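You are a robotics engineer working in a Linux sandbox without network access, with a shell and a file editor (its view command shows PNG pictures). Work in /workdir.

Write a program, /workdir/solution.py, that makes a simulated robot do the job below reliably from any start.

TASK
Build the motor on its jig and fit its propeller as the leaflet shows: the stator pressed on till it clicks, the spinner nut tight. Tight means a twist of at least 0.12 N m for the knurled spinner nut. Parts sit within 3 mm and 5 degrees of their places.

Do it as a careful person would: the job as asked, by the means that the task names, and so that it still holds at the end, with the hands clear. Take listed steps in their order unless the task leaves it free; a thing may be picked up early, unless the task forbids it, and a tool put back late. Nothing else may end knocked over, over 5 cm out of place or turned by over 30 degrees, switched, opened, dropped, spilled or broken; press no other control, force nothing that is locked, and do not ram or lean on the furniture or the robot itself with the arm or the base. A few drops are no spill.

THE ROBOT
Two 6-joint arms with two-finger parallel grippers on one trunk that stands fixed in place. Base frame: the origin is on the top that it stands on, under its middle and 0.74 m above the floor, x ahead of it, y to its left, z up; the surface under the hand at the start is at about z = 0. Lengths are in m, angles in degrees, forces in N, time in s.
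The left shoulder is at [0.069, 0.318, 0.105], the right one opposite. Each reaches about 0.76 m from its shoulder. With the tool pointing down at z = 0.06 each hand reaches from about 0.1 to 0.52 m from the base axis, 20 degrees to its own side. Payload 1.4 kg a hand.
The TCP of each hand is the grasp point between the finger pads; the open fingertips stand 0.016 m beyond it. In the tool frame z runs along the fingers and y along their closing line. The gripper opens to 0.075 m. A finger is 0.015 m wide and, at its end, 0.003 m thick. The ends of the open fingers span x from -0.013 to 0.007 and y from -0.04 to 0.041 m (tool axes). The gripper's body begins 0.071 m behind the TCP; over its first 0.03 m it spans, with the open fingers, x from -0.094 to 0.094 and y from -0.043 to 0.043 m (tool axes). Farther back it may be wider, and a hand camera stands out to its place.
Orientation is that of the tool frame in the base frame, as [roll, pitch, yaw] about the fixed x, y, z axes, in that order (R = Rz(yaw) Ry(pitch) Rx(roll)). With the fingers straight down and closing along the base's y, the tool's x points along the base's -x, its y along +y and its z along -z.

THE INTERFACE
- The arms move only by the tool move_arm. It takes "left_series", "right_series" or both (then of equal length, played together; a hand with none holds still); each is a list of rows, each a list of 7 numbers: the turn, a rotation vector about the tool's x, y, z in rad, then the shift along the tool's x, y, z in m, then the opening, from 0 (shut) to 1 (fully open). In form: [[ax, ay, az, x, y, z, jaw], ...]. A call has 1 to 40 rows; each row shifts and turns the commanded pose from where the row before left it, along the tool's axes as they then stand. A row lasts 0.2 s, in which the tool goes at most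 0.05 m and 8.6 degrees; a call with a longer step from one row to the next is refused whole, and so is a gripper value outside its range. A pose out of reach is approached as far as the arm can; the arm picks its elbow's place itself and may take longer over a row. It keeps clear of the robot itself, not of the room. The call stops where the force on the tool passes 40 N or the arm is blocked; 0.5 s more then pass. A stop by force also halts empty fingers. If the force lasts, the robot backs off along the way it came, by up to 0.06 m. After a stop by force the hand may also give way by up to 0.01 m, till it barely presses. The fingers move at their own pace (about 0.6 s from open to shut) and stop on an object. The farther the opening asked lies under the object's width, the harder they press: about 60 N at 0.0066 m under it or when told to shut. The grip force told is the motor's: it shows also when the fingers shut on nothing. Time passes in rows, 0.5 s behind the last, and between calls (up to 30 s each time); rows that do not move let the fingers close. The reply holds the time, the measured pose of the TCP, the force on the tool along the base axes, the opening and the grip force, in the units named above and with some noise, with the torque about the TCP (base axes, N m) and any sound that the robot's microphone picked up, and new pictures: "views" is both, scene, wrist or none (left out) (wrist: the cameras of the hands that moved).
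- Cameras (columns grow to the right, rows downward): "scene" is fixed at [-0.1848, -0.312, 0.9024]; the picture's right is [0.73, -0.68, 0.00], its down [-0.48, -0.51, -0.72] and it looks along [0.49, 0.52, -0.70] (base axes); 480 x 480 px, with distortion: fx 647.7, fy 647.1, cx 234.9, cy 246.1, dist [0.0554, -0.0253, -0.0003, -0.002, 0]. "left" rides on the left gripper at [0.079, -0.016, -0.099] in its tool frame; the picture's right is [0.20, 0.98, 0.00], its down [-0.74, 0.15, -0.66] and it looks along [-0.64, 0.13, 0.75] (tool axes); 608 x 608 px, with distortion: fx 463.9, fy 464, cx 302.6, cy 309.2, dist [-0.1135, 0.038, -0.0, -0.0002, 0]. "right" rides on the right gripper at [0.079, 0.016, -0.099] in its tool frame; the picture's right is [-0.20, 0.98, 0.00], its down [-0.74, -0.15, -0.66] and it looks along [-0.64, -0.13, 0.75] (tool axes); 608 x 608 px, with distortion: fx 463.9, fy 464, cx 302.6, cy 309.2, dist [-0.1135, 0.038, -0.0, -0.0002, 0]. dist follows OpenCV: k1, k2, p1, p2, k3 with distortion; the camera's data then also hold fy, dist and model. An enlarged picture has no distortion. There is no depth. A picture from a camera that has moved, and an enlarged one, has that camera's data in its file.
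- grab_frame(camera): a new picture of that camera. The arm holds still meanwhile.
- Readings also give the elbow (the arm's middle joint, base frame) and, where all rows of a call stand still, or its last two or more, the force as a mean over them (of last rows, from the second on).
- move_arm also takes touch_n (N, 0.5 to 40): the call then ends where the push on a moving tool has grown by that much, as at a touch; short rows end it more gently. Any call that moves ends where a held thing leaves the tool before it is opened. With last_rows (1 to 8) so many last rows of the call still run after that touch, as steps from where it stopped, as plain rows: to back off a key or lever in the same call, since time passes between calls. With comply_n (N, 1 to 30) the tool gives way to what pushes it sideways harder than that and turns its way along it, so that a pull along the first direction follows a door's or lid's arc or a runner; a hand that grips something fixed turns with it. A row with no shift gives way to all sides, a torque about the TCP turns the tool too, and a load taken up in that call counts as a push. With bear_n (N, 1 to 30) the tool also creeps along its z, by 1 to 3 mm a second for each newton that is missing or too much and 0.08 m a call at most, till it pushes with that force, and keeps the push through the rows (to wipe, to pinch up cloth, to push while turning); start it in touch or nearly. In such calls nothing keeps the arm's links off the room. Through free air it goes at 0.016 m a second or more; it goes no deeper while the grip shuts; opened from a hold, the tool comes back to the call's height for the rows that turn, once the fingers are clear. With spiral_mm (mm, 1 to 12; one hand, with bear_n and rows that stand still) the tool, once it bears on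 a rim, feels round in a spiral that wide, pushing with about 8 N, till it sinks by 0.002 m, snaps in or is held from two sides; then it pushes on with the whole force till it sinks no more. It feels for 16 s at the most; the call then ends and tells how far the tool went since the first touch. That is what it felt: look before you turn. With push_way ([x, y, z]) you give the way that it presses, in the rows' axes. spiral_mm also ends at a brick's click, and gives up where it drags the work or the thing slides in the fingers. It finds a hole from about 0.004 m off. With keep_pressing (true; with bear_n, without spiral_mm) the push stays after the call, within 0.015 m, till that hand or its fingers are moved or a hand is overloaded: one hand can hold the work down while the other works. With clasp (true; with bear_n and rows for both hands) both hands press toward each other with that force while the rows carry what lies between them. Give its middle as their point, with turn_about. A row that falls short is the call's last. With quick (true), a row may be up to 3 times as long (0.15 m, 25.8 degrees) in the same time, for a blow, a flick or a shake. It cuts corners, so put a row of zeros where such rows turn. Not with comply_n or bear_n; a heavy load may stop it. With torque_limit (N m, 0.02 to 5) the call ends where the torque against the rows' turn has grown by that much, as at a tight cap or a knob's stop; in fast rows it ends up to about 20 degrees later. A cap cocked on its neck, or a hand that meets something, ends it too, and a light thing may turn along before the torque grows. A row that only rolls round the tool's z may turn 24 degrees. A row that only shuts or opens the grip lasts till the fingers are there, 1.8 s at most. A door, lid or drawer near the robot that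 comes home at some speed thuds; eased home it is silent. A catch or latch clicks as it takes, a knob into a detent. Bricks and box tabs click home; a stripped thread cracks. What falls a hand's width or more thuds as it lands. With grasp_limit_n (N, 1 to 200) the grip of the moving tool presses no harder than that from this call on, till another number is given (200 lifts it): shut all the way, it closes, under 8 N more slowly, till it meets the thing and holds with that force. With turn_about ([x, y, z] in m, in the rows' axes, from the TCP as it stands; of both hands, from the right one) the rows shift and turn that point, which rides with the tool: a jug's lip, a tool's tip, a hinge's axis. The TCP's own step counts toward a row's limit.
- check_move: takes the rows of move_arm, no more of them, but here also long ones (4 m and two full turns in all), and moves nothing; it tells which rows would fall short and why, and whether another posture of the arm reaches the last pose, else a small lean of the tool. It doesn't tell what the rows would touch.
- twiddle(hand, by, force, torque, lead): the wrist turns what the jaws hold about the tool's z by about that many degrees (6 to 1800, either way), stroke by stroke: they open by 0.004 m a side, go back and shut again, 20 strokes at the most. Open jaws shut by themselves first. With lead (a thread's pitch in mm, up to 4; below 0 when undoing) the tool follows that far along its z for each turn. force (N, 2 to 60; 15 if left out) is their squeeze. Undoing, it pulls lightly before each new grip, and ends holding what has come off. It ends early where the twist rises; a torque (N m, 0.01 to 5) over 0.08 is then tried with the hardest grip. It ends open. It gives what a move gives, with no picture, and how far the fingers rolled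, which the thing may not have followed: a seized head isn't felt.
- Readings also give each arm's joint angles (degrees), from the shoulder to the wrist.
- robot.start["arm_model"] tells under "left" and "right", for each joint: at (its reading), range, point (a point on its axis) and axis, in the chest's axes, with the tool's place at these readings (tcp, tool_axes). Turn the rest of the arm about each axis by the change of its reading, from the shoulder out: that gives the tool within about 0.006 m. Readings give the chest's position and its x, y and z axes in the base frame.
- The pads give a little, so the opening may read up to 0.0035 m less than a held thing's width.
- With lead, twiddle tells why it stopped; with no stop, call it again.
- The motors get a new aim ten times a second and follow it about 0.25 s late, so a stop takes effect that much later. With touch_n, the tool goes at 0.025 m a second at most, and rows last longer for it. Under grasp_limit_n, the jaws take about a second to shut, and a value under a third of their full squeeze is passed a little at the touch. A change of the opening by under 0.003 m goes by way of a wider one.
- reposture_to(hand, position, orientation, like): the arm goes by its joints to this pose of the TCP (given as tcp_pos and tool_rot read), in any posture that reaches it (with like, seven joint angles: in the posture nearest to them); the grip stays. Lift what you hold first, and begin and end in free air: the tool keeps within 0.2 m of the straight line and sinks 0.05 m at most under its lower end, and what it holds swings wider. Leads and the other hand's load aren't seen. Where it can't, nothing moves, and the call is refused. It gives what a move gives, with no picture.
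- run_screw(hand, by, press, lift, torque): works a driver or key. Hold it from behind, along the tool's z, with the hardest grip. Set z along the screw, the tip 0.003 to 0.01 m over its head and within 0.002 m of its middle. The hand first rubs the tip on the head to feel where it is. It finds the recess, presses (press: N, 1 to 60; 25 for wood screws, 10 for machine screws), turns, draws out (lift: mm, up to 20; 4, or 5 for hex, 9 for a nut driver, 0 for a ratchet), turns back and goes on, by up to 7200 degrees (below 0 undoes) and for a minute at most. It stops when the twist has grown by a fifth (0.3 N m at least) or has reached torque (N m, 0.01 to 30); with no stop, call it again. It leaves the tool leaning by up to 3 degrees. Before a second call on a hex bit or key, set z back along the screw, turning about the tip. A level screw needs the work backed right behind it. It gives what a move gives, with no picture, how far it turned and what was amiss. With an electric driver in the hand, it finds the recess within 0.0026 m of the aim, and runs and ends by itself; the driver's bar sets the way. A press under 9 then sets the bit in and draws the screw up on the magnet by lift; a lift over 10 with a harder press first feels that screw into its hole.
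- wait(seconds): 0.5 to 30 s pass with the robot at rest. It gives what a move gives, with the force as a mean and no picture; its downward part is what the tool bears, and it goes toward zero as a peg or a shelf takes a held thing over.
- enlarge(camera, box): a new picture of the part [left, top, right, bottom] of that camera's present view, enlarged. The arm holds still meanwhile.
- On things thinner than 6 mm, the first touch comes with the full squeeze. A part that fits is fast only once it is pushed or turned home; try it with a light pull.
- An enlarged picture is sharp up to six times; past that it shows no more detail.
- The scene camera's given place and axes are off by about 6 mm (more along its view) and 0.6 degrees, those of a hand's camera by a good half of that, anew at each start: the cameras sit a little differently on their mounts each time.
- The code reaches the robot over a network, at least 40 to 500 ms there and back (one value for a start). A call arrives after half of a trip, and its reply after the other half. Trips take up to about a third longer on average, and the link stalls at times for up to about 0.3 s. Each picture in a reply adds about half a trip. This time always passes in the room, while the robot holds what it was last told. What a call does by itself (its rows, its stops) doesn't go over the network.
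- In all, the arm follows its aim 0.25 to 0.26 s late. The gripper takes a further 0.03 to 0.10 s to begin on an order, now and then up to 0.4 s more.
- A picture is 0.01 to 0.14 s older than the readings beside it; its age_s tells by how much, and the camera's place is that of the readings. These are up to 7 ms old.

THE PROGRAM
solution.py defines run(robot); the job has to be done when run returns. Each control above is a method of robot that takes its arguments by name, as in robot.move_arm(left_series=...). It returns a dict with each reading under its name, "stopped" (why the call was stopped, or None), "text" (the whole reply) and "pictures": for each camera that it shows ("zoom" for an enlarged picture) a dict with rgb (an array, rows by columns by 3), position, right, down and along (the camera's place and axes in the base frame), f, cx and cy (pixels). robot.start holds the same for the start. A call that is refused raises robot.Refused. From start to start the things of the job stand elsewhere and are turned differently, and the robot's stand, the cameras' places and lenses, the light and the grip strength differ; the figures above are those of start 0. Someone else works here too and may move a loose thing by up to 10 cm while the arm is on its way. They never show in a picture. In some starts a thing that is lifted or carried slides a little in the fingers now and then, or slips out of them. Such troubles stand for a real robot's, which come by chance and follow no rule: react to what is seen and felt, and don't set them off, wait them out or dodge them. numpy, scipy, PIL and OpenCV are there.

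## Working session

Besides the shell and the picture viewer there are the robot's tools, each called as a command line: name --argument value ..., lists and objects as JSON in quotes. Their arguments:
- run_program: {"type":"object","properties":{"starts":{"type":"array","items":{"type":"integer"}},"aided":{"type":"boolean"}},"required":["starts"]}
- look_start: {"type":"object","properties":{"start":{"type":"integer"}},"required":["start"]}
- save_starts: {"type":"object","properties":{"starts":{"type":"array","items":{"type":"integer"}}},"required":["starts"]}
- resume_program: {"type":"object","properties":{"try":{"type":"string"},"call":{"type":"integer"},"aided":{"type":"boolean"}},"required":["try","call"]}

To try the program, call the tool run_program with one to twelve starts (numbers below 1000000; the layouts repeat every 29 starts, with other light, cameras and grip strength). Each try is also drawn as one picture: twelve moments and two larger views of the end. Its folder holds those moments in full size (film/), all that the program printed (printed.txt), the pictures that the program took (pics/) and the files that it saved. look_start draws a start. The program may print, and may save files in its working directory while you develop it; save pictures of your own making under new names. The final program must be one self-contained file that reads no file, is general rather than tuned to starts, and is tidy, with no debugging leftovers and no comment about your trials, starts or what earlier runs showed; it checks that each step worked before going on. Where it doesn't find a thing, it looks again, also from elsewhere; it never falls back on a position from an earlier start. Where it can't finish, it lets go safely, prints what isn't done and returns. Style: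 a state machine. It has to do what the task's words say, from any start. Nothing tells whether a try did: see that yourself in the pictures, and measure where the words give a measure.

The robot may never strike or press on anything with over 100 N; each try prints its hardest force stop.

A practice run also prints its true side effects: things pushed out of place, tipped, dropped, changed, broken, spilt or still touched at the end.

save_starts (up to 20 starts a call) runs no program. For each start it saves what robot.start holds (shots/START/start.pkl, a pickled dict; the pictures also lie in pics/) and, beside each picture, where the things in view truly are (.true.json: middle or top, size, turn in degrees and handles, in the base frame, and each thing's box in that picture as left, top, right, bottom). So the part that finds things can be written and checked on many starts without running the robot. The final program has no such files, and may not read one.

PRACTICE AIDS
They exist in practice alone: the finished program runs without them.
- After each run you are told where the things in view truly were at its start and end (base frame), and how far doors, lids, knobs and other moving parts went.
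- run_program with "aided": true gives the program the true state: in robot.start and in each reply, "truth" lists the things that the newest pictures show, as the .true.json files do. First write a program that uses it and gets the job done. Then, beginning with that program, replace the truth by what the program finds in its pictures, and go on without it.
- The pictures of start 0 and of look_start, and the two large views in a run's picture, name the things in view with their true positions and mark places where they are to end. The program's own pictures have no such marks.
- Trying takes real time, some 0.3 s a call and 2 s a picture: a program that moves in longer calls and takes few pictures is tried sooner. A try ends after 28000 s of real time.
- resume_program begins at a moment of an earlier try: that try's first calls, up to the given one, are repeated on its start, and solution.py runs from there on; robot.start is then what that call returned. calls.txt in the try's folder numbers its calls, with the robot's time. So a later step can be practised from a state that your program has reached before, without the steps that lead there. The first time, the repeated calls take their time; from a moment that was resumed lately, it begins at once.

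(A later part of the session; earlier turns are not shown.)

```bash
cd /workdir; grep -H "wedge" runs/028_start*/out.txt | cut -c1-230; grep -n -B12 -A6 "TIGHTEN the left" runs/028_start38/out.txt | cut -c1-250
```

```text
runs/028_start35/out.txt:1008.8    wedge tips [-11.8  15.3  46.7] r 19.3 dip 34.6 roll 0.1 low 25.2 w 35.1 F [-10.4, 20.8, 10.5] T [0.1, -0.11, 0.0] stroke [-18. -31. -86.]
runs/028_start35/out.txt:1037.2    wedge tips [-10.4  15.1  43.9] r 18.3 dip 35.5 roll 1.9 low 23.9 w 37.0 F [-8.6, 20.8, 9.9] T [0.06, -0.18, -0.48] stroke [-18. -31. -86.]
runs/028_start35/out.txt:1037.2    wedge tips [-10.4  15.1  43.9] r 18.3 dip 35.5 roll 1.9 low 23.9 w 37.0 F [-8.6, 20.8, 9.9] T [0.06, -0.18, -0.48] stroke [-18. -31. -86.]
runs/028_start35/out.txt:1049.8    wedge tips [-10.4  15.1  43.9] r 18.3 dip 35.6 roll 1.9 low 24.2 w 36.5 F [-10.0, 21.3, 11.3] T [0.1, -0.17, -0.45] stroke [-18. -31. -86.]
runs/028_start36/out.txt:1003.0    wedge tips [-13.1 -15.2  47.7] r 20.1 dip 34.1 roll -0.0 low 25.2 w 34.7 F [-12.1, -18.3, 11.0] T [0.16, -0.16, 0.04] stroke [-18.  90.  50.]
runs/028_start36/out.txt:1030.2    wedge tips [-12.7 -15.1  47.3] r 19.7 dip 34.6 roll -0.1 low 26.0 w 35.3 F [-13.7, -18.6, 12.0] T [0.19, -0.14, 0.05] stroke [-18.  90.  50.]
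runs/028_start36/out.txt:1030.2    wedge tips [-12.7 -15.1  47.3] r 19.7 dip 34.6 roll -0.1 low 26.0 w 35.3 F [-13.7, -18.6, 12.0] T [0.19, -0.14, 0.05] stroke [-18.  90.  50.]
runs/028_start36/out.txt:1041.8    wedge tips [-12.5 -15.1  47.2] r 19.6 dip 34.7 roll -0.4 low 26.0 w 35.2 F [-13.5, -19.3, 12.0] T [0.15, -0.13, 0.08] stroke [-18.  90.  50.]
runs/028_start38/out.txt: 969.5    wedge tips [ -6.  -17.2  54.4] r 18.2 dip 34.2 roll 4.4 low 30.1 w 34.3 F [-3.3, -23.9, 10.8] T [0.2, -0.04, 0.16] stroke [-18. 105.  55.]
532- 939.8    blades [239.  199.5  73.1] [-0.7  2.1] 87.9
533- 939.8    route left 0 stops to [318.8 386.  297.5] crowd 0.0 slack 2.9
534- 947.6    route right 2 stops to [219.7 161.4 130.3] crowd 0.0 slack 2.9
535- 954.9    #256 jig with the foot [237.2 199.2   1.4] tilt [0.2 0. ] yaw -2.2 sup 0.63 moved [-2.6  1.8  2. ]
536- 954.9    #257 rotor bell [237.4 201.6  37.1] tilt [-0.3  0.1] yaw 27.8 sup 0.8 moved [-0.2  1.4 -1.1]
537- 954.9    route right 0 stops to [237.6 116.4  97.9] crowd 0.0 slack 23.4
538- 969.5    reply right  F [ -3.3 -23.9  10.8] T [0.2, -0.04, 0.16] roll -11.0
539- 969.5    wedge tips [ -6.  -17.2  54.4] r 18.2 dip 34.2 roll 4.4 low 30.1 w 34.3 F [-3.3, -23.9, 10.8] T [0.2, -0.04, 0.16] stroke [-18. 105.  55.]
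540- 969.5 == TIGHTEN spinner nut
541- 969.5    route left 0 stops to [237.8 204.7 147.3] crowd 0.0 slack 3.5
542- 974.6    #258 spinner nut [236.6 196.3  83.8] tilt [-2.2  2.2] yaw -2.0 sup 0.77 moved [-2.6 -3.4 -4.4]
543- 976.1    reply left left hand out of reach, approached as far as the arm can: row 1 (row 1: the arm would meet the other arm; short by 0.004 m and 0.0 degrees) F [1.8 1.9 2.2] T [-0.01, -0.03, 0.0] roll 109.8
544: 976.1 !! TROUBLE TIGHTEN the left arm has come too near to the robot itself 
545- 976.1 == RECOVER spinner nut
546- 987.2 == BRACE spinner nut
547- 988.4    route right 0 stops to [ 307.2 -395.1  288.7] crowd 0.35 slack 2.9
548- 995.0    route left 0 stops to [196.3 223.1 176.6] crowd 0.0 slack 4.6
549-1000.6    #259 jig with the foot [237.8 197.7  -0.3] tilt [ 0.1 -0. ] yaw -1.4 sup 0.63 moved [-2.1  0.3  0.3]
550-1000.6    #260 rotor bell [238.2 198.7  36. ] tilt [ 0.1 -0.2] yaw 13.0 sup 0.74 moved [ 0.1  0.  -0.5]
```

```bash
cd /workdir && wc -l src/* && cat src/g_job.py
```

```text
   147 src/a_geom.py
   431 src/b_vision.py
   217 src/c_shapes.py
   273 src/d_arm.py
   160 src/e_bench.py
   305 src/f_plan.py
   772 src/g_job.py
  2305 total


# ---------------------------------------------------------------- the job

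TIGHTENING_TORQUE, LEAST_TORQUE, BRACING_FORCE = 0.2, 0.16, 18.0
RUNNING_DOWN = 1550 * DEG
MOST_SETBACKS, MOST_VIEWS, MOST_STROKES = 8, 30, 30


class State(Enum):
    WAKE = auto()      # raise the hands and calibrate their cameras
    SCOUT = auto()     # find the jig and the leaflet
    GAUGE = auto()     # calibrate the arms on the jig
    SURVEY = auto()    # find all the parts
    FIND = auto()      # search until the next part has been sighted
    INSPECT = auto()   # look at it closely and choose a grasp
    UNCOVER = auto()   # push aside a blade that stands over it
    GRASP = auto()
    RELAY = auto()     # set it down where the building arm can take it well
    FIT = auto()       # put it on the motor
    CHECK = auto()     # see that it is home
    SCREW = auto()     # one stroke of running the nut down
    BRACE = auto()     # hold the rotor with the other hand
    TIGHTEN = auto()   # one stroke of the nut against the held rotor
    ALIGN = auto()     # set the propeller as the leaflet shows it
    RECOVER = auto()   # free the hands after a setback
    FINISH = auto()
    DONE = auto()


class Job:
    """The state machine. Each state is the method of that name, and gives the next state."""

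    def __init__(self, robot):
        self.link = Link(robot)
        self.arms = [Arm(self.link, side) for side in ('left', 'right')]
        self.plan = Planner(self.arms)
        self.builder, self.helper = self.arms
        self.carrier, self.seen, self.axes, self.direct = None, None, None, False
        self.pictures, self.focus, self.views, self.relays = [], None, 0, 0
        self.setbacks, self.resume, self.given_up, self.last_resorts = 0, None, False, 0
        self.blade_way, self.turned, self.brace_yaw, self.stroke, self.strokes = None, 0.0, None, None, []
        self.clicked, self.tight, self.aligned = False, False, False

    def run(self):
        state = State.WAKE
        while state is not State.DONE:
            try:
                state = getattr(self, state.name.lower())()
            except (Trouble, ValueError, RuntimeError) as trouble:
                state = self.setback(state, trouble)

    @property
    def bench(self):
        return self.plan.bench

    @property
    def step(self):
        """The part that is next, and its height when it is home."""
        return STEPS[min(len(self.plan.motor), len(STEPS) - 1)]

    # -- looking

    def go(self, arm, goal):
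        self.plan.park(self.plan.other(arm))
        self.plan.travel(arm, goal)

    def go_and_face(self, arm, point, distance, turn=0.0):
        self.go(arm, cheapest([self.plan.viewpoint(arm, point, distance, turn)], 'place to look from'))

    def look_about(self, arm, kinds):
        view = arm.look()
        self.bench.digest(view, arm.screens(), kinds)
        self.pictures.append((arm, arm.read_pose(), view))
        view.maps.clear()
        jig = self.plan.jig if self.plan.jig is not None else getattr(self.bench.best(JIG), 'frame', None)
        if jig is not None:
            self.bench.find_leaflet(jig[:3, 3])
        if self.plan.motor:
            self.bench.forget(self.plan.jig[:3, 3], 0.02)

    def look_further(self, focus, radius, kinds):
        arm, tool = self.plan.next_view(focus, radius)
        arm.opening = FULL_OPENING
        self.go(arm, tool)
        self.look_about(arm, kinds)
        self.views += 1

    def wanted(self):
        return [kind for kind in PARTS if any(kind is part for part, _ in STEPS[len(self.plan.motor):])]

    def match(self, view, kind, guess, spread, screens, tilt=0.03):
        """The pose of a thing within spread of the guess, and how clearly it is there."""
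        shape = kind.shape
        slack = (0.006, 0.006, min(spread, 0.012), tilt, tilt, 0.05 if shape.symmetry else 0.001)
        best = locate(view, shape, [guess], spread, slack, screens)
        if best[1] < kind.clear + 0.25 and shape.symmetry:
            guesses = [guess @ upright(0, 0, 0, turn) for turn in wrap(shape.turns, shape.symmetry * DEG)]
            best = max(best, locate(view, shape, guesses, spread, slack, screens), key=lambda found: found[1])
        if best[1] < kind.clear + 0.25 and kind in RINGS:
            middle, flat = carry(guess, (0, 0, kind.height / 2)), upright(*guess[:3, 3])
            for tilted in (16 * DEG, 32 * DEG):
                guesses = [swung(flat, middle, level_way(way * DEG) * tilted) for way in range(0, 360, 30)]
                found = locate(view, shape, guesses, spread, (*slack[:3], 0.2, 0.2, 0.001), screens)
                best = max(best, found, key=lambda found: found[1])
        return best[:2]

    def sight(self, arm, kind, guess, spread, screens=(), tilt=0.03):
        """Measure a thing from an enlarged picture, looking wider if it is not clear at once."""
        for reach in (spread, max(2.5 * spread, 0.012)):
            view = arm.look_at(carry(guess, (0, 0, kind.height / 2)), np.hypot(kind.radius, kind.height / 2) + reach + 0.002)
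            frame, support = self.match(view, kind, guess, reach, [*arm.screens(), *screens], tilt)
            if support > kind.clear:
                return frame
        raise Trouble(f'the {kind.name} is not to be seen where it should be')

    def sight_blades(self, arm, guess, screens=()):
        """The propeller's pose, from a picture that takes in its blades."""
        view, shape = arm.look(), PROPELLER.outline
        guesses = [guess @ upright(0, 0, 0, turn) for turn in wrap(shape.turns, np.pi)]
        frame, support, _ = locate(view, shape, guesses, 0.005, (0.004, 0.004, 0.002, 0.03, 0.03, 0.05), [*arm.screens(), *screens])
        if support < 0.25:
            raise Trouble("the propeller's blades are not to be seen")
        return frame

    def motor_screens(self, without=None):
        """What the jig and the parts on it hide."""
        parts = [(kind.cover, self.plan.jig @ frame) for kind, frame in self.plan.motor if kind is not without]
        return parts if without is FOOT else parts + [(JIG.cover, self.plan.jig)]

    def sight_motor(self, arm, spread, screens=()):
        """Measure the jig; gives its frame, moved over to the stud if the bell is on."""
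        plan, parts = self.plan, dict(self.plan.motor)
        try:
            plan.jig = self.sight(arm, SEAT if parts else JIG, plan.jig, spread, [*self.motor_screens(FOOT), *screens], 0.02)
        except Trouble:
            if BELL not in parts:
                raise
            bell = self.sight(arm, BELL, plan.jig @ parts[BELL], spread, [*self.motor_screens(BELL), *screens])
            plan.jig = shifted(plan.jig, bell[:3, 3] - (plan.jig @ parts[BELL])[:3, 3])
        if BELL not in parts:
            return plan.jig
        guess = plan.jig @ parts[BELL]
        view = arm.look_at(carry(guess, (0, 0, 0.03)), 0.042)
        bell, support = self.match(view, BELL, guess, 0.002, [*arm.screens(), *self.motor_screens(BELL), *screens])
        if support < BELL.clear:
            return plan.jig
        self.remember(BELL, bell)
        return pose(carry(bell, (0, 0, BELL.height)) - plan.jig[:3, 2] * NUT.mouth, plan.jig[:3, :3])

    def remember(self, kind, frame):
        self.plan.motor = [(part, inverse(self.plan.jig) @ frame if part is kind else old) for part, old in self.plan.motor]

    def sight_held(self, arm, screens=()):
        """Measure the held part, which may have slid or swung between the fingers."""
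        if not arm.grips(arm.held):
            raise Trouble(f'the {arm.held.name} is no longer between the fingers')
        kind, frame, screens = arm.held, arm.tool @ arm.hold, [*arm.screens(), *screens]
        for spread in (0.002, 0.008):
            view = arm.look_at(carry(frame, (0, 0, kind.height / 2)), np.hypot(kind.radius, kind.height / 2) + spread + 0.002)
            found, support = self.match(view, kind, frame, spread, screens)
            if support > kind.clear:
                break
            if support > 0.6 * kind.clear and np.linalg.norm(found[:3, 3] - frame[:3, 3]) < 0.002:
                return frame
        else:
            pivot, hinge = carry(arm.tool, (0, 0, 0.012)), arm.tool[:3, 1]
            swings = [swung(frame, pivot, hinge * angle * DEG) for angle in (-50, -36, -23, -11, 11, 23, 36, 50)]
            found, support = max((self.match(view, kind, guess, 0.005, screens, 0.12) for guess in swings), key=lambda fit: fit[1])
            if support < kind.clear:
                raise Trouble(f'the {kind.name} is not to be seen between the fingers')
        arm.hold = inverse(arm.tool) @ found
        return found

    def compare(self, spread=0.003):
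        """The frame of the motor's axis, and the held part's pose in it."""
        arm = self.builder
        part = self.sight_held(arm, self.motor_screens())
        axis = self.sight_motor(arm, spread, [(arm.held.cover, part)])
        return axis, inverse(axis) @ part

    # -- getting to know the bench

    def wake(self):
        scene = View(self.link.robot.start['pictures']['scene'])
        self.bench.digest(scene, [], [JIG], farthest=1.5)
        self.pictures = [(None, None, scene)]
        self.focus = self.bench.best(JIG).place if self.bench.best(JIG) else scene.on_plane(scene.centre, 0.0)
        for arm in self.arms:
            polar = to_polar(arm.base, arm.tool)
            high = arm.raised(polar[0], roll=polar[5])
            if arm.tool[2, 3] < 0.2:
                arm.move(from_polar(arm.base, polar + (0, -0.03, 0.05, -10 * DEG, 0, 0)), high)
            arm.move(high)
        for arm in self.arms:
            self.plan.park(arm)
            for turn in (-25, -45, 0):
                if arm.calibrate_camera():
                    break
                self.go(arm, arm.raised(turn * DEG * arm.outward, 20 * DEG))
            else:
                raise Trouble(f'the {arm.side} camera does not show its fingertips clearly')
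        self.bench.searched[:] = 0
        return State.SCOUT

    def scout(self):
        jig = self.bench.best(JIG)
        if jig and self.views >= 2 and (self.bench.leaflet or self.views >= 10):
            self.plan.jig = jig.frame
            self.builder, self.helper = sorted(self.arms, key=lambda arm: apart(arm.base, jig.place))
            return State.GAUGE
        if self.views >= 24:
            self.views = 0
            raise Trouble('the jig is not to be found')
        self.look_further(jig.place + (0.12, 0, 0) if jig else self.focus, 0.25, [JIG])
        return State.SCOUT

    def gauge(self):
        plan, looks = self.plan, []
        for arm, distance, turn in ((self.helper, 0.34, 80), (self.helper, 0.34, -80), (self.builder, 0.34, 80),
                                    (self.builder, 0.3, -80), (self.builder, 0.2, 0)):
            turn += (0, 40, -40)[self.setbacks % 3]
            self.go_and_face(arm, carry(plan.jig, (0, 0, 0.02)), distance, turn * DEG)
            self.bench.sightings = []
            self.look_about(arm, [JIG])
            if self.bench.best(JIG):
                seen = self.sight(arm, JIG, self.bench.best(JIG).frame, 0.005, tilt=0.08)
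                looks.append((arm, arm.read_pose(), inverse(arm.tool) @ seen))
                plan.jig = calibrate_arms(self.arms, looks, seen)
        if len(looks) < 4 or not self.bench.best(JIG):
            self.resume, self.views = State.SCOUT, 0
            raise Trouble('the jig is not to be seen from all sides')
        plan.jig = self.builder.tool @ looks[-1][2]
        leaflet, plan.bench = self.bench.leaflet, Bench(doubt=0.003)
        self.bench.leaflet = leaflet
        for arm, read, view in self.pictures:
            if arm:
                view.frame = arm.corrected(read) @ arm.mount
            self.bench.digest(view, [(gripper(round(FULL_OPENING / MM)), arm.corrected(read))] if arm else [], PARTS if arm else [])
        self.bench.find_leaflet(plan.jig[:3, 3])
        self.focus, self.views, self.setbacks = plan.jig[:3, 3], 0, 0
        return State.SURVEY

    def survey(self):
        sure = [seen.kind for seen in self.bench.sightings if seen.merit > 0.5]
        if all(kind in sure for kind in PARTS) or self.views >= 12:
            self.views = 0
            return State.FIND
        self.look_further(self.focus, 0.35, PARTS)
        return State.SURVEY

    # -- fetching a part

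    def find(self):
        kind, _ = self.step
        if self.views >= MOST_VIEWS:
            self.given_up = True
            raise Trouble(f'the {kind.name} is not to be found')
        self.seen = self.bench.best(kind)
        if self.seen and self.seen.merit > 0.48 - 0.025 * self.views:
            return State.INSPECT
        if self.views % 10 == 9:
            self.bench.mistakes, self.plan.visited = [], []
            self.bench.search_anew(self.focus)
        self.bench.doubt = 0.003 if self.views < 6 else 0.02
        self.look_further(self.focus, 0.15 + 0.02 * self.views, self.wanted() if self.views < 6 else [kind])
        return State.FIND

    def choose_grasp(self, kind, frame, arms):
        """Straight to the jig if the building arm can; else the best grasp of any, to set the part down first."""
        options = []
        if self.builder in arms and tilt_of(frame) < 12 * DEG:
            options.append((*self.plan.grasp(self.builder, kind, frame, True), self.builder, True))
        for arm in arms:
            cost, axes = self.plan.grasp(arm, kind, frame, False)
            options.append((cost + 2 + 3 * self.relays, axes, arm, False))
        self.axes, self.carrier, self.direct = cheapest(options, f'way to grasp the {kind.name}')

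    def inspect(self):
        kind, expected = self.seen.kind, self.seen
        self.focus, turn = expected.place, (0, 60, -60)[(self.setbacks + len(self.bench.mistakes)) % 3] * DEG
        try:
            self.choose_grasp(kind, expected.frame, self.arms)
        except Trouble:
            self.carrier = min(self.arms, key=lambda arm: apart(arm.base, expected.place))
        options = []
        for arm in self.arms:
            arm.opening = FULL_OPENING
            cost, tool = self.plan.viewpoint(arm, expected.place + UP * kind.height / 2, 0.3 if kind is PROPELLER else 0.23, turn)
            options.append((cost + 4 * (arm is not self.carrier), arm, tool))
        try:
            arm, tool = cheapest(options, f'place to look at the {kind.name} from')
        except Trouble:
            return self.discard(expected)
        self.go(arm, tool)
        self.bench.sightings = [seen for seen in self.bench.sightings if seen is not expected]
        self.look_about(arm, self.wanted())
        near = [seen.frame for seen in self.bench.sightings if seen.kind is kind and apart(seen.place, expected.place) < 0.035]
        try:
< truncated lines 309-494 >
...mouth)
            depth, aside = kind.mouth - part[2, 3], np.hypot(*part[:2, 3])
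            if aside < 0.7 * MM and depth > -0.002 if kind is NUT else depth > kind.catch and aside < 0.003:
                return
            lift, gain = force + 0.008, 0.7
            drop = lift + np.clip(press - (arm.tool[2, 3] - arm.aim[2, 3]) - depth, -0.004, 0.004)
        raise Trouble(f'the {kind.name} does not slip on')

    def resting_on(self, axis, part, height):
        """A picture tells a part's direction better than its distance: move it along the line of sight to that height."""
        line = part[:3, 3] - carry(inverse(axis) @ self.builder.tool, self.builder.mount[:3, 3])
        return shifted(part, line * (height - part[2, 3]) / line[2])

    def hook_on(self, axis, yaw):
        """Bring the stator in tilted, hook the low side of its bore on the tube, and swing it level."""
        arm, tilt = self.builder, 9 * DEG
        for attempt in range(6):
            low = level_way(arm.azimuth(axis[:3, 3]) + (np.pi, np.pi / 2)[attempt % 2])
            hinge = np.cross(UP, low)

            def goal(height, aside):
                point = carry(axis, (0, 0, STATOR.mouth)) + UP * height + low * aside
                return swung(holding(arm.hold, point, yaw, axis[:3, 2]), point, hinge * tilt)

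            arm.move(goal(0.011, 0.011))
            arm.move(goal(0.008, 0.010))
            axis, _ = self.compare()
            arm.push(goal(0.004, 0.007)[:3, 3] - arm.tool[:3, 3], stride=0.001)
            for _ in range(3):
                if arm.tool[2, 3] > goal(0.005, 0.007)[2, 3]:
                    arm.push(UP * (goal(0.004, 0.007)[2, 3] - arm.tool[2, 3]))
            axis, _ = self.compare()
            arm.push(goal(0, 0.003)[:3, 3] - arm.tool[:3, 3], -0.010 * low - 0.003 * UP, stride=0.001)
            middle = (arm.aim @ arm.hold)[:3, 3]
            arm.follow((shifted(swung(arm.aim, middle, -hinge * tilt), 0.002 * (low - UP)), 0.0006))
            axis, part = self.compare()
            if STATOR.mouth - part[2, 3] > STATOR.catch and np.hypot(*part[:2, 3]) < 0.002:
                arm.follow((pose((*arm.tool[:2, 3], arm.aim[2, 3]), arm.aim[:3, :3]), 0.002))
                return
            arm.relax()
            arm.push(UP * 0.014, stride=0.003)
        raise Trouble('the stator does not slip on')

    def push_home(self, rest):
        """Push the part down till it is home; the stator must also click."""
        arm, kind = self.builder, self.builder.held
        self.link.heard.discard('snap')
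        left = (inverse(self.plan.jig) @ arm.tool @ arm.hold)[2, 3] - rest
        for force in (9, 14, 20, 26) if kind is STATOR else (4, 7, 10, 14):
            arm.push(-UP * (left + force * MM - (arm.tool[2, 3] - arm.aim[2, 3])))
            left = self.compare()[1][2, 3] - rest
            self.clicked |= kind is STATOR and 'snap' in self.link.heard
            if left < kind.blur and (kind is not STATOR or self.clicked):
                return
            arm.push(*(0.003 * level_way(way * DEG) for way in (0, 120, 180, 240, 300, 0, 60, 180)), stride=0.002)
        raise Trouble(f'the {kind.name} does not go home')

    def start_thread(self):
        """Give the nut its first turn, and try it with a light pull."""
        arm = self.builder
        lean = -np.arcsin(arm.tool[2, 0])
        _, last = self.plan.stroke(arm, lean, self.plan.obstacles(arm, spare=self.plan.jig[:3, 3]))
        angle = np.clip((facing(arm.tool) - last + 0.5) % (2 * np.pi) - 0.5, 30 * DEG, 200 * DEG)
        self.twist_nut((arm.tool @ arm.hold)[:3, 3], angle)
        arm.push(UP * 0.005)
        _, part = self.compare()
        if part[2, 3] > NUT.mouth + 0.002 or np.hypot(*part[:2, 3]) > 0.0015:
            self.resume = State.FIT
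            raise Trouble('the nut has not caught the thread')
        arm.push(-UP * 0.005)
        self.turned = angle

    def in_place(self, part):
        """Whether the step's part is home at that pose on the motor; the nut only has to stand on its thread."""
        kind, rest = self.step
        high = part[2, 3] - (kind.mouth if kind is NUT else rest)
        return high < kind.blur + 0.001 and np.hypot(*part[:2, 3]) < 0.003 and tilt_of(part) < 6 * DEG

    def check(self):
        arm, (kind, rest) = self.builder, self.step
        arm.opening = FULL_OPENING
        for turn in (0, 70):
            self.go_and_face(arm, carry(self.plan.jig, (0, 0, rest)), 0.2, turn * DEG)
            axis = self.sight_motor(arm, 0.005)
            view = arm.look_at(carry(axis, (0, 0, (rest + kind.mouth + kind.height) / 2)), kind.radius + 0.018)
            screens, start = [*arm.screens(), *self.motor_screens()], axis
            if kind is PROPELLER:
                start = axis @ upright(0, 0, 0, heading(inverse(axis) @ self.sight_blades(arm, shifted(axis, UP * rest))))
            fits = [self.match(view, kind, start @ upright(0, 0, height), 0.002, screens)
                    for height in np.arange(rest, kind.mouth + 0.003, 0.005)]
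            frame, support = max(fits, key=lambda found: found[1] + 0.15 * self.in_place(inverse(axis) @ found[0]))
            if support > 0.8 * kind.clear:
                break
        else:
            self.bench.search_anew(axis[:3, 3])
            self.resume = State.FIND
            raise Trouble(f'the {kind.name} is not to be seen on the motor')
        if not self.in_place(inverse(axis) @ frame):
            self.seen, self.resume = Sighting(kind, frame, 1.0), State.GRASP
            self.choose_grasp(kind, frame, [arm])
            raise Trouble(f'the {kind.name} does not sit in its place')
        self.plan.motor.append((kind, inverse(self.plan.jig) @ frame))
        self.bench.sightings = [seen for seen in self.bench.sightings if seen.kind in self.wanted()]
        self.bench.mistakes, self.pictures = [], []
        self.plan.visited, self.plan.grasps_tried, self.plan.shyness = [], [], 0.0
        self.focus, self.views, self.setbacks, self.relays = axis[:3, 3], 0, 0, 0
        return State.SCREW if kind is NUT else State.FIND

    # -- the nut

    def twist_nut(self, middle, angle, pace=7 * DEG, press=0.008, **options):
        """Turn the gripped nut clockwise, pressing lightly; gives whether the torque limit ended the turn."""
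        arm = self.builder
        start = shifted(arm.tool, -UP * press)
        arm.follow((start, 0.003))
        turns = np.linspace(0, -angle, int(abs(angle) / pace) + 2)[1:]
        stopped = arm.follow(*((swung(start, middle, UP * turn), 0.02) for turn in turns), **options)
        arm.relax()
        return stopped

    def turn_nut(self, stroke, angle=np.inf, torque=TIGHTENING_TORQUE, **options):
        """Grip the nut, turn it clockwise by up to that angle, and let go; gives how far it went and whether it was stopped."""
        arm, screens, (lean, first, last) = self.builder, self.motor_screens(NUT), stroke
        angle = min(angle, first - last)
        first = (first + last + angle) / 2
        axes, frame = fingers_down(first, lean), self.plan.jig @ dict(self.plan.motor)[NUT]
        arm.opening = NUT.width + 0.014
        if np.linalg.norm(arm.tool[:3, 3] - carry(frame, (0, 0, 0.022))) < 0.015:
            azimuth = arm.azimuth(frame[:3, 3])
            now = first + wrap(facing(arm.tool) - azimuth) - wrap(first - azimuth)
            yaws = np.linspace(now, first, int(abs(first - now) / (7 * DEG)) + 2)
            arm.move(*(tipped(carry(frame, (0, 0, NUT.tips + 0.003)), fingers_down(yaw, lean)) for yaw in yaws))
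        else:
            frame = self.come_over(arm, NUT, frame, axes, screens)
        frame = self.close_on(arm, NUT, frame, axes, screens)
        self.remember(NUT, frame)
        before, middle = facing(arm.tool), frame[:3, 3] - arm.tool[:3, 1] * (inverse(arm.tool) @ frame)[1, 3]
        stopped = self.twist_nut(middle, angle, torque_limit=torque, **options)
        arm.set_jaws(NUT.width + 0.014)
        return wrap(before - facing(arm.tool) - angle / 2) + angle / 2, stopped

    def screw(self):
        """Pressing keeps the rotor from turning along until the nut is down."""
        if self.turned >= RUNNING_DOWN:
            return State.BRACE
        self.plan.park(self.helper)
        angle, stopped = self.turn_nut(self.plan.free_stroke(self.builder), RUNNING_DOWN - self.turned + 30 * DEG, press=0.011)
        self.turned += angle
        return State.BRACE if stopped else State.SCREW

    def look_down(self):
        """Measure the motor from above; gives the propeller's turn on the jig."""
        arm, plan = self.builder, self.plan
        arm.move(plan.aloft(arm, arm.tool, 0.125), stride=0.02)
        arm.opening = FULL_OPENING
        self.go_and_face(arm, carry(plan.jig, (0, 0, 0.08)), 0.22, (0, 60, -60)[self.setbacks % 3] * DEG)
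        axis = self.sight_motor(arm, 0.005)
        if NUT in dict(plan.motor):
            guess = axis @ upright(0, 0, dict(plan.motor)[NUT][2, 3])
            self.remember(NUT, self.sight(arm, NUT, guess, 0.004, self.motor_screens(NUT)))
        frame = self.sight_blades(arm, axis @ upright(0, 0, dict(STEPS)[PROPELLER]), self.motor_screens(PROPELLER))
        self.remember(PROPELLER, frame)
        return heading(inverse(plan.jig) @ frame)

    def set_blades(self, goal, tolerance):
        """The nut, once it is down, turns the rotor and the propeller along; it is only ever turned clockwise."""
        for _ in range(6):
            miss = (self.look_down() - goal + tolerance) % np.pi - tolerance
            if miss < tolerance:
                return
            self.turn_nut(self.plan.free_stroke(self.builder), miss, pace=(5 if miss > 30 * DEG else 2) * DEG, press=0.004)
        raise Trouble('the propeller does not turn along with the nut')

    def brace(self):
        """Press the open fingertips of the other hand on the bell's side, between the blades."""
        arm, plan = self.helper, self.plan
        arm.opening = WEDGE_OPENING
        yaw, self.stroke = plan.bracing(arm, self.builder)
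        self.set_blades(yaw - heading(plan.jig), 15 * DEG)
        jig, motor = plan.jig, plan.motor
        try:
            self.go_and_face(arm, carry(jig, (0, 0, 0.04)), 0.22, (0, 40, -40)[self.setbacks % 3] * DEG)
            self.sight_motor(arm, 0.012)
            start, near, touch = (plan.wedge(yaw, away) for away in (0.045, 0.009, 0.0))
        finally:
            plan.jig, plan.motor = jig, motor
        plan.travel(arm, plan.aloft(arm, start, CRUISE - 0.02))
        arm.settle(start, 0.008)
        self.brace_yaw, self.strokes = yaw, []
        arm.settle(near, 0.006)
        force, way = BRACING_FORCE + min(2 * self.setbacks, 6), level_way(yaw) @ arm.tool[:3, :3]
        arm.play([np.zeros(6)] * 14, bear_n=force, push_way=way.tolist(), keep_pressing=True)
        miss = carry(arm.tool, (0, 0, FINGERTIP)) - carry(touch, (0, 0, FINGERTIP))
        if abs(miss @ level_way(yaw)) > 0.01 or np.linalg.norm(miss) > 0.015:
            raise Trouble('the fingertips do not rest on the bell')
        return State.TIGHTEN

    def release_brace(self):
        if self.brace_yaw is not None:
            arm, yaw, self.brace_yaw = self.helper, self.brace_yaw, None
            back = shifted(arm.tool, UP * 0.005 - level_way(yaw) * 0.045)
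            arm.move(back, self.plan.aloft(arm, back, CRUISE), stride=0.01)

    def tighten(self):
        """The nut is tight when it stops the hand twice running, and hardly moves the second time."""
        before = self.helper.tool[:3, 3]
        torque = TIGHTENING_TORQUE if self.strokes.count(False) < 3 else LEAST_TORQUE
        angle, stopped = self.turn_nut(self.stroke, torque=torque, pace=2.5 * DEG)
        self.strokes.append(stopped)
        if np.linalg.norm(self.helper.tool[:3, 3] - before) > 0.01:
            raise Trouble('the hand has slipped on the bell')
        if self.strokes[-2:] == [True, True] and angle < 12 * DEG:
            self.tight = True
            return State.ALIGN
        if len(self.strokes) > MOST_STROKES or sum(self.strokes) > 6:
            raise Trouble('the nut does not come tight')
        return State.TIGHTEN

    def align(self):
        self.release_brace()
        self.plan.park(self.helper)
        self.set_blades(self.blade_way, 3 * DEG)
        self.aligned = True
        if dict(self.plan.motor)[NUT][2, 3] > dict(STEPS)[NUT] + 0.0025:
            self.tight, self.aligned, self.resume = False, False, State.BRACE
            raise Trouble('the nut has stopped before it is down')
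        return State.FINISH

    # -- setbacks and the end

    def setback(self, state, trouble):
        print(f'{state.name}: {trouble}')
        self.setbacks += 1
        if isinstance(trouble, Blocked):
            self.plan.shyness += 0.012
        if state is State.FINISH:
            self.last_resorts += 1
            return State.FINISH if self.last_resorts < 4 else self.report()
        if self.resume is None:
            self.resume = {State.INSPECT: State.FIND, State.GRASP: State.FIND, State.RELAY: State.FIND,
                           State.FIT: State.CHECK, State.TIGHTEN: State.BRACE}.get(state, state)
        return State.FINISH if self.given_up or self.setbacks > MOST_SETBACKS else State.RECOVER

    def back_off(self, arm):
        """Rise clear of the work; gives whether the hand still has a part."""
        if arm.held and arm.grips(arm.held):
            arm.relax()
            arm.move(self.plan.aloft(arm, arm.tool, arm.lowest(arm.tool) + 0.03), stride=0.004)
            return True
        if arm.held:
            self.focus = arm.tool[:3, 3]
            self.bench.search_anew(self.focus)
        if not arm.parked:
            self.let_go(arm, 0.03)
        return False

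    def recover(self):
        """A part still in the hand is set down and taken anew."""
        self.release_brace()
        for arm in self.arms:
            if self.back_off(arm):
                self.carrier, self.resume = arm, State.FIT if self.resume is State.FIT else State.RELAY
        state, self.resume = self.resume, None
        return state

    def finish(self):
        """Leave both hands empty and clear; a part that cannot be carried off is set down where it is."""
        self.release_brace()
        for arm in self.arms:
            if self.last_resorts == 0 and self.back_off(arm):
                self.set_down(arm)
            elif arm.held:
                arm.touch_down()
                self.let_go(arm, 0.03)
        for arm in self.arms:
            self.plan.park(arm)
        return self.report()

    def report(self):
        undone = [f'fit the {kind.name}' for kind, _ in STEPS[len(self.plan.motor):]]
        undone += [] if self.tight else ['tighten the nut']
        undone += [] if self.aligned else ['set the propeller square']
        print('Not done: ' + ', '.join(undone) if undone else 'The motor is built and its nut is tight.')
        return State.DONE


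def run(robot):
    Job(robot).run()
```

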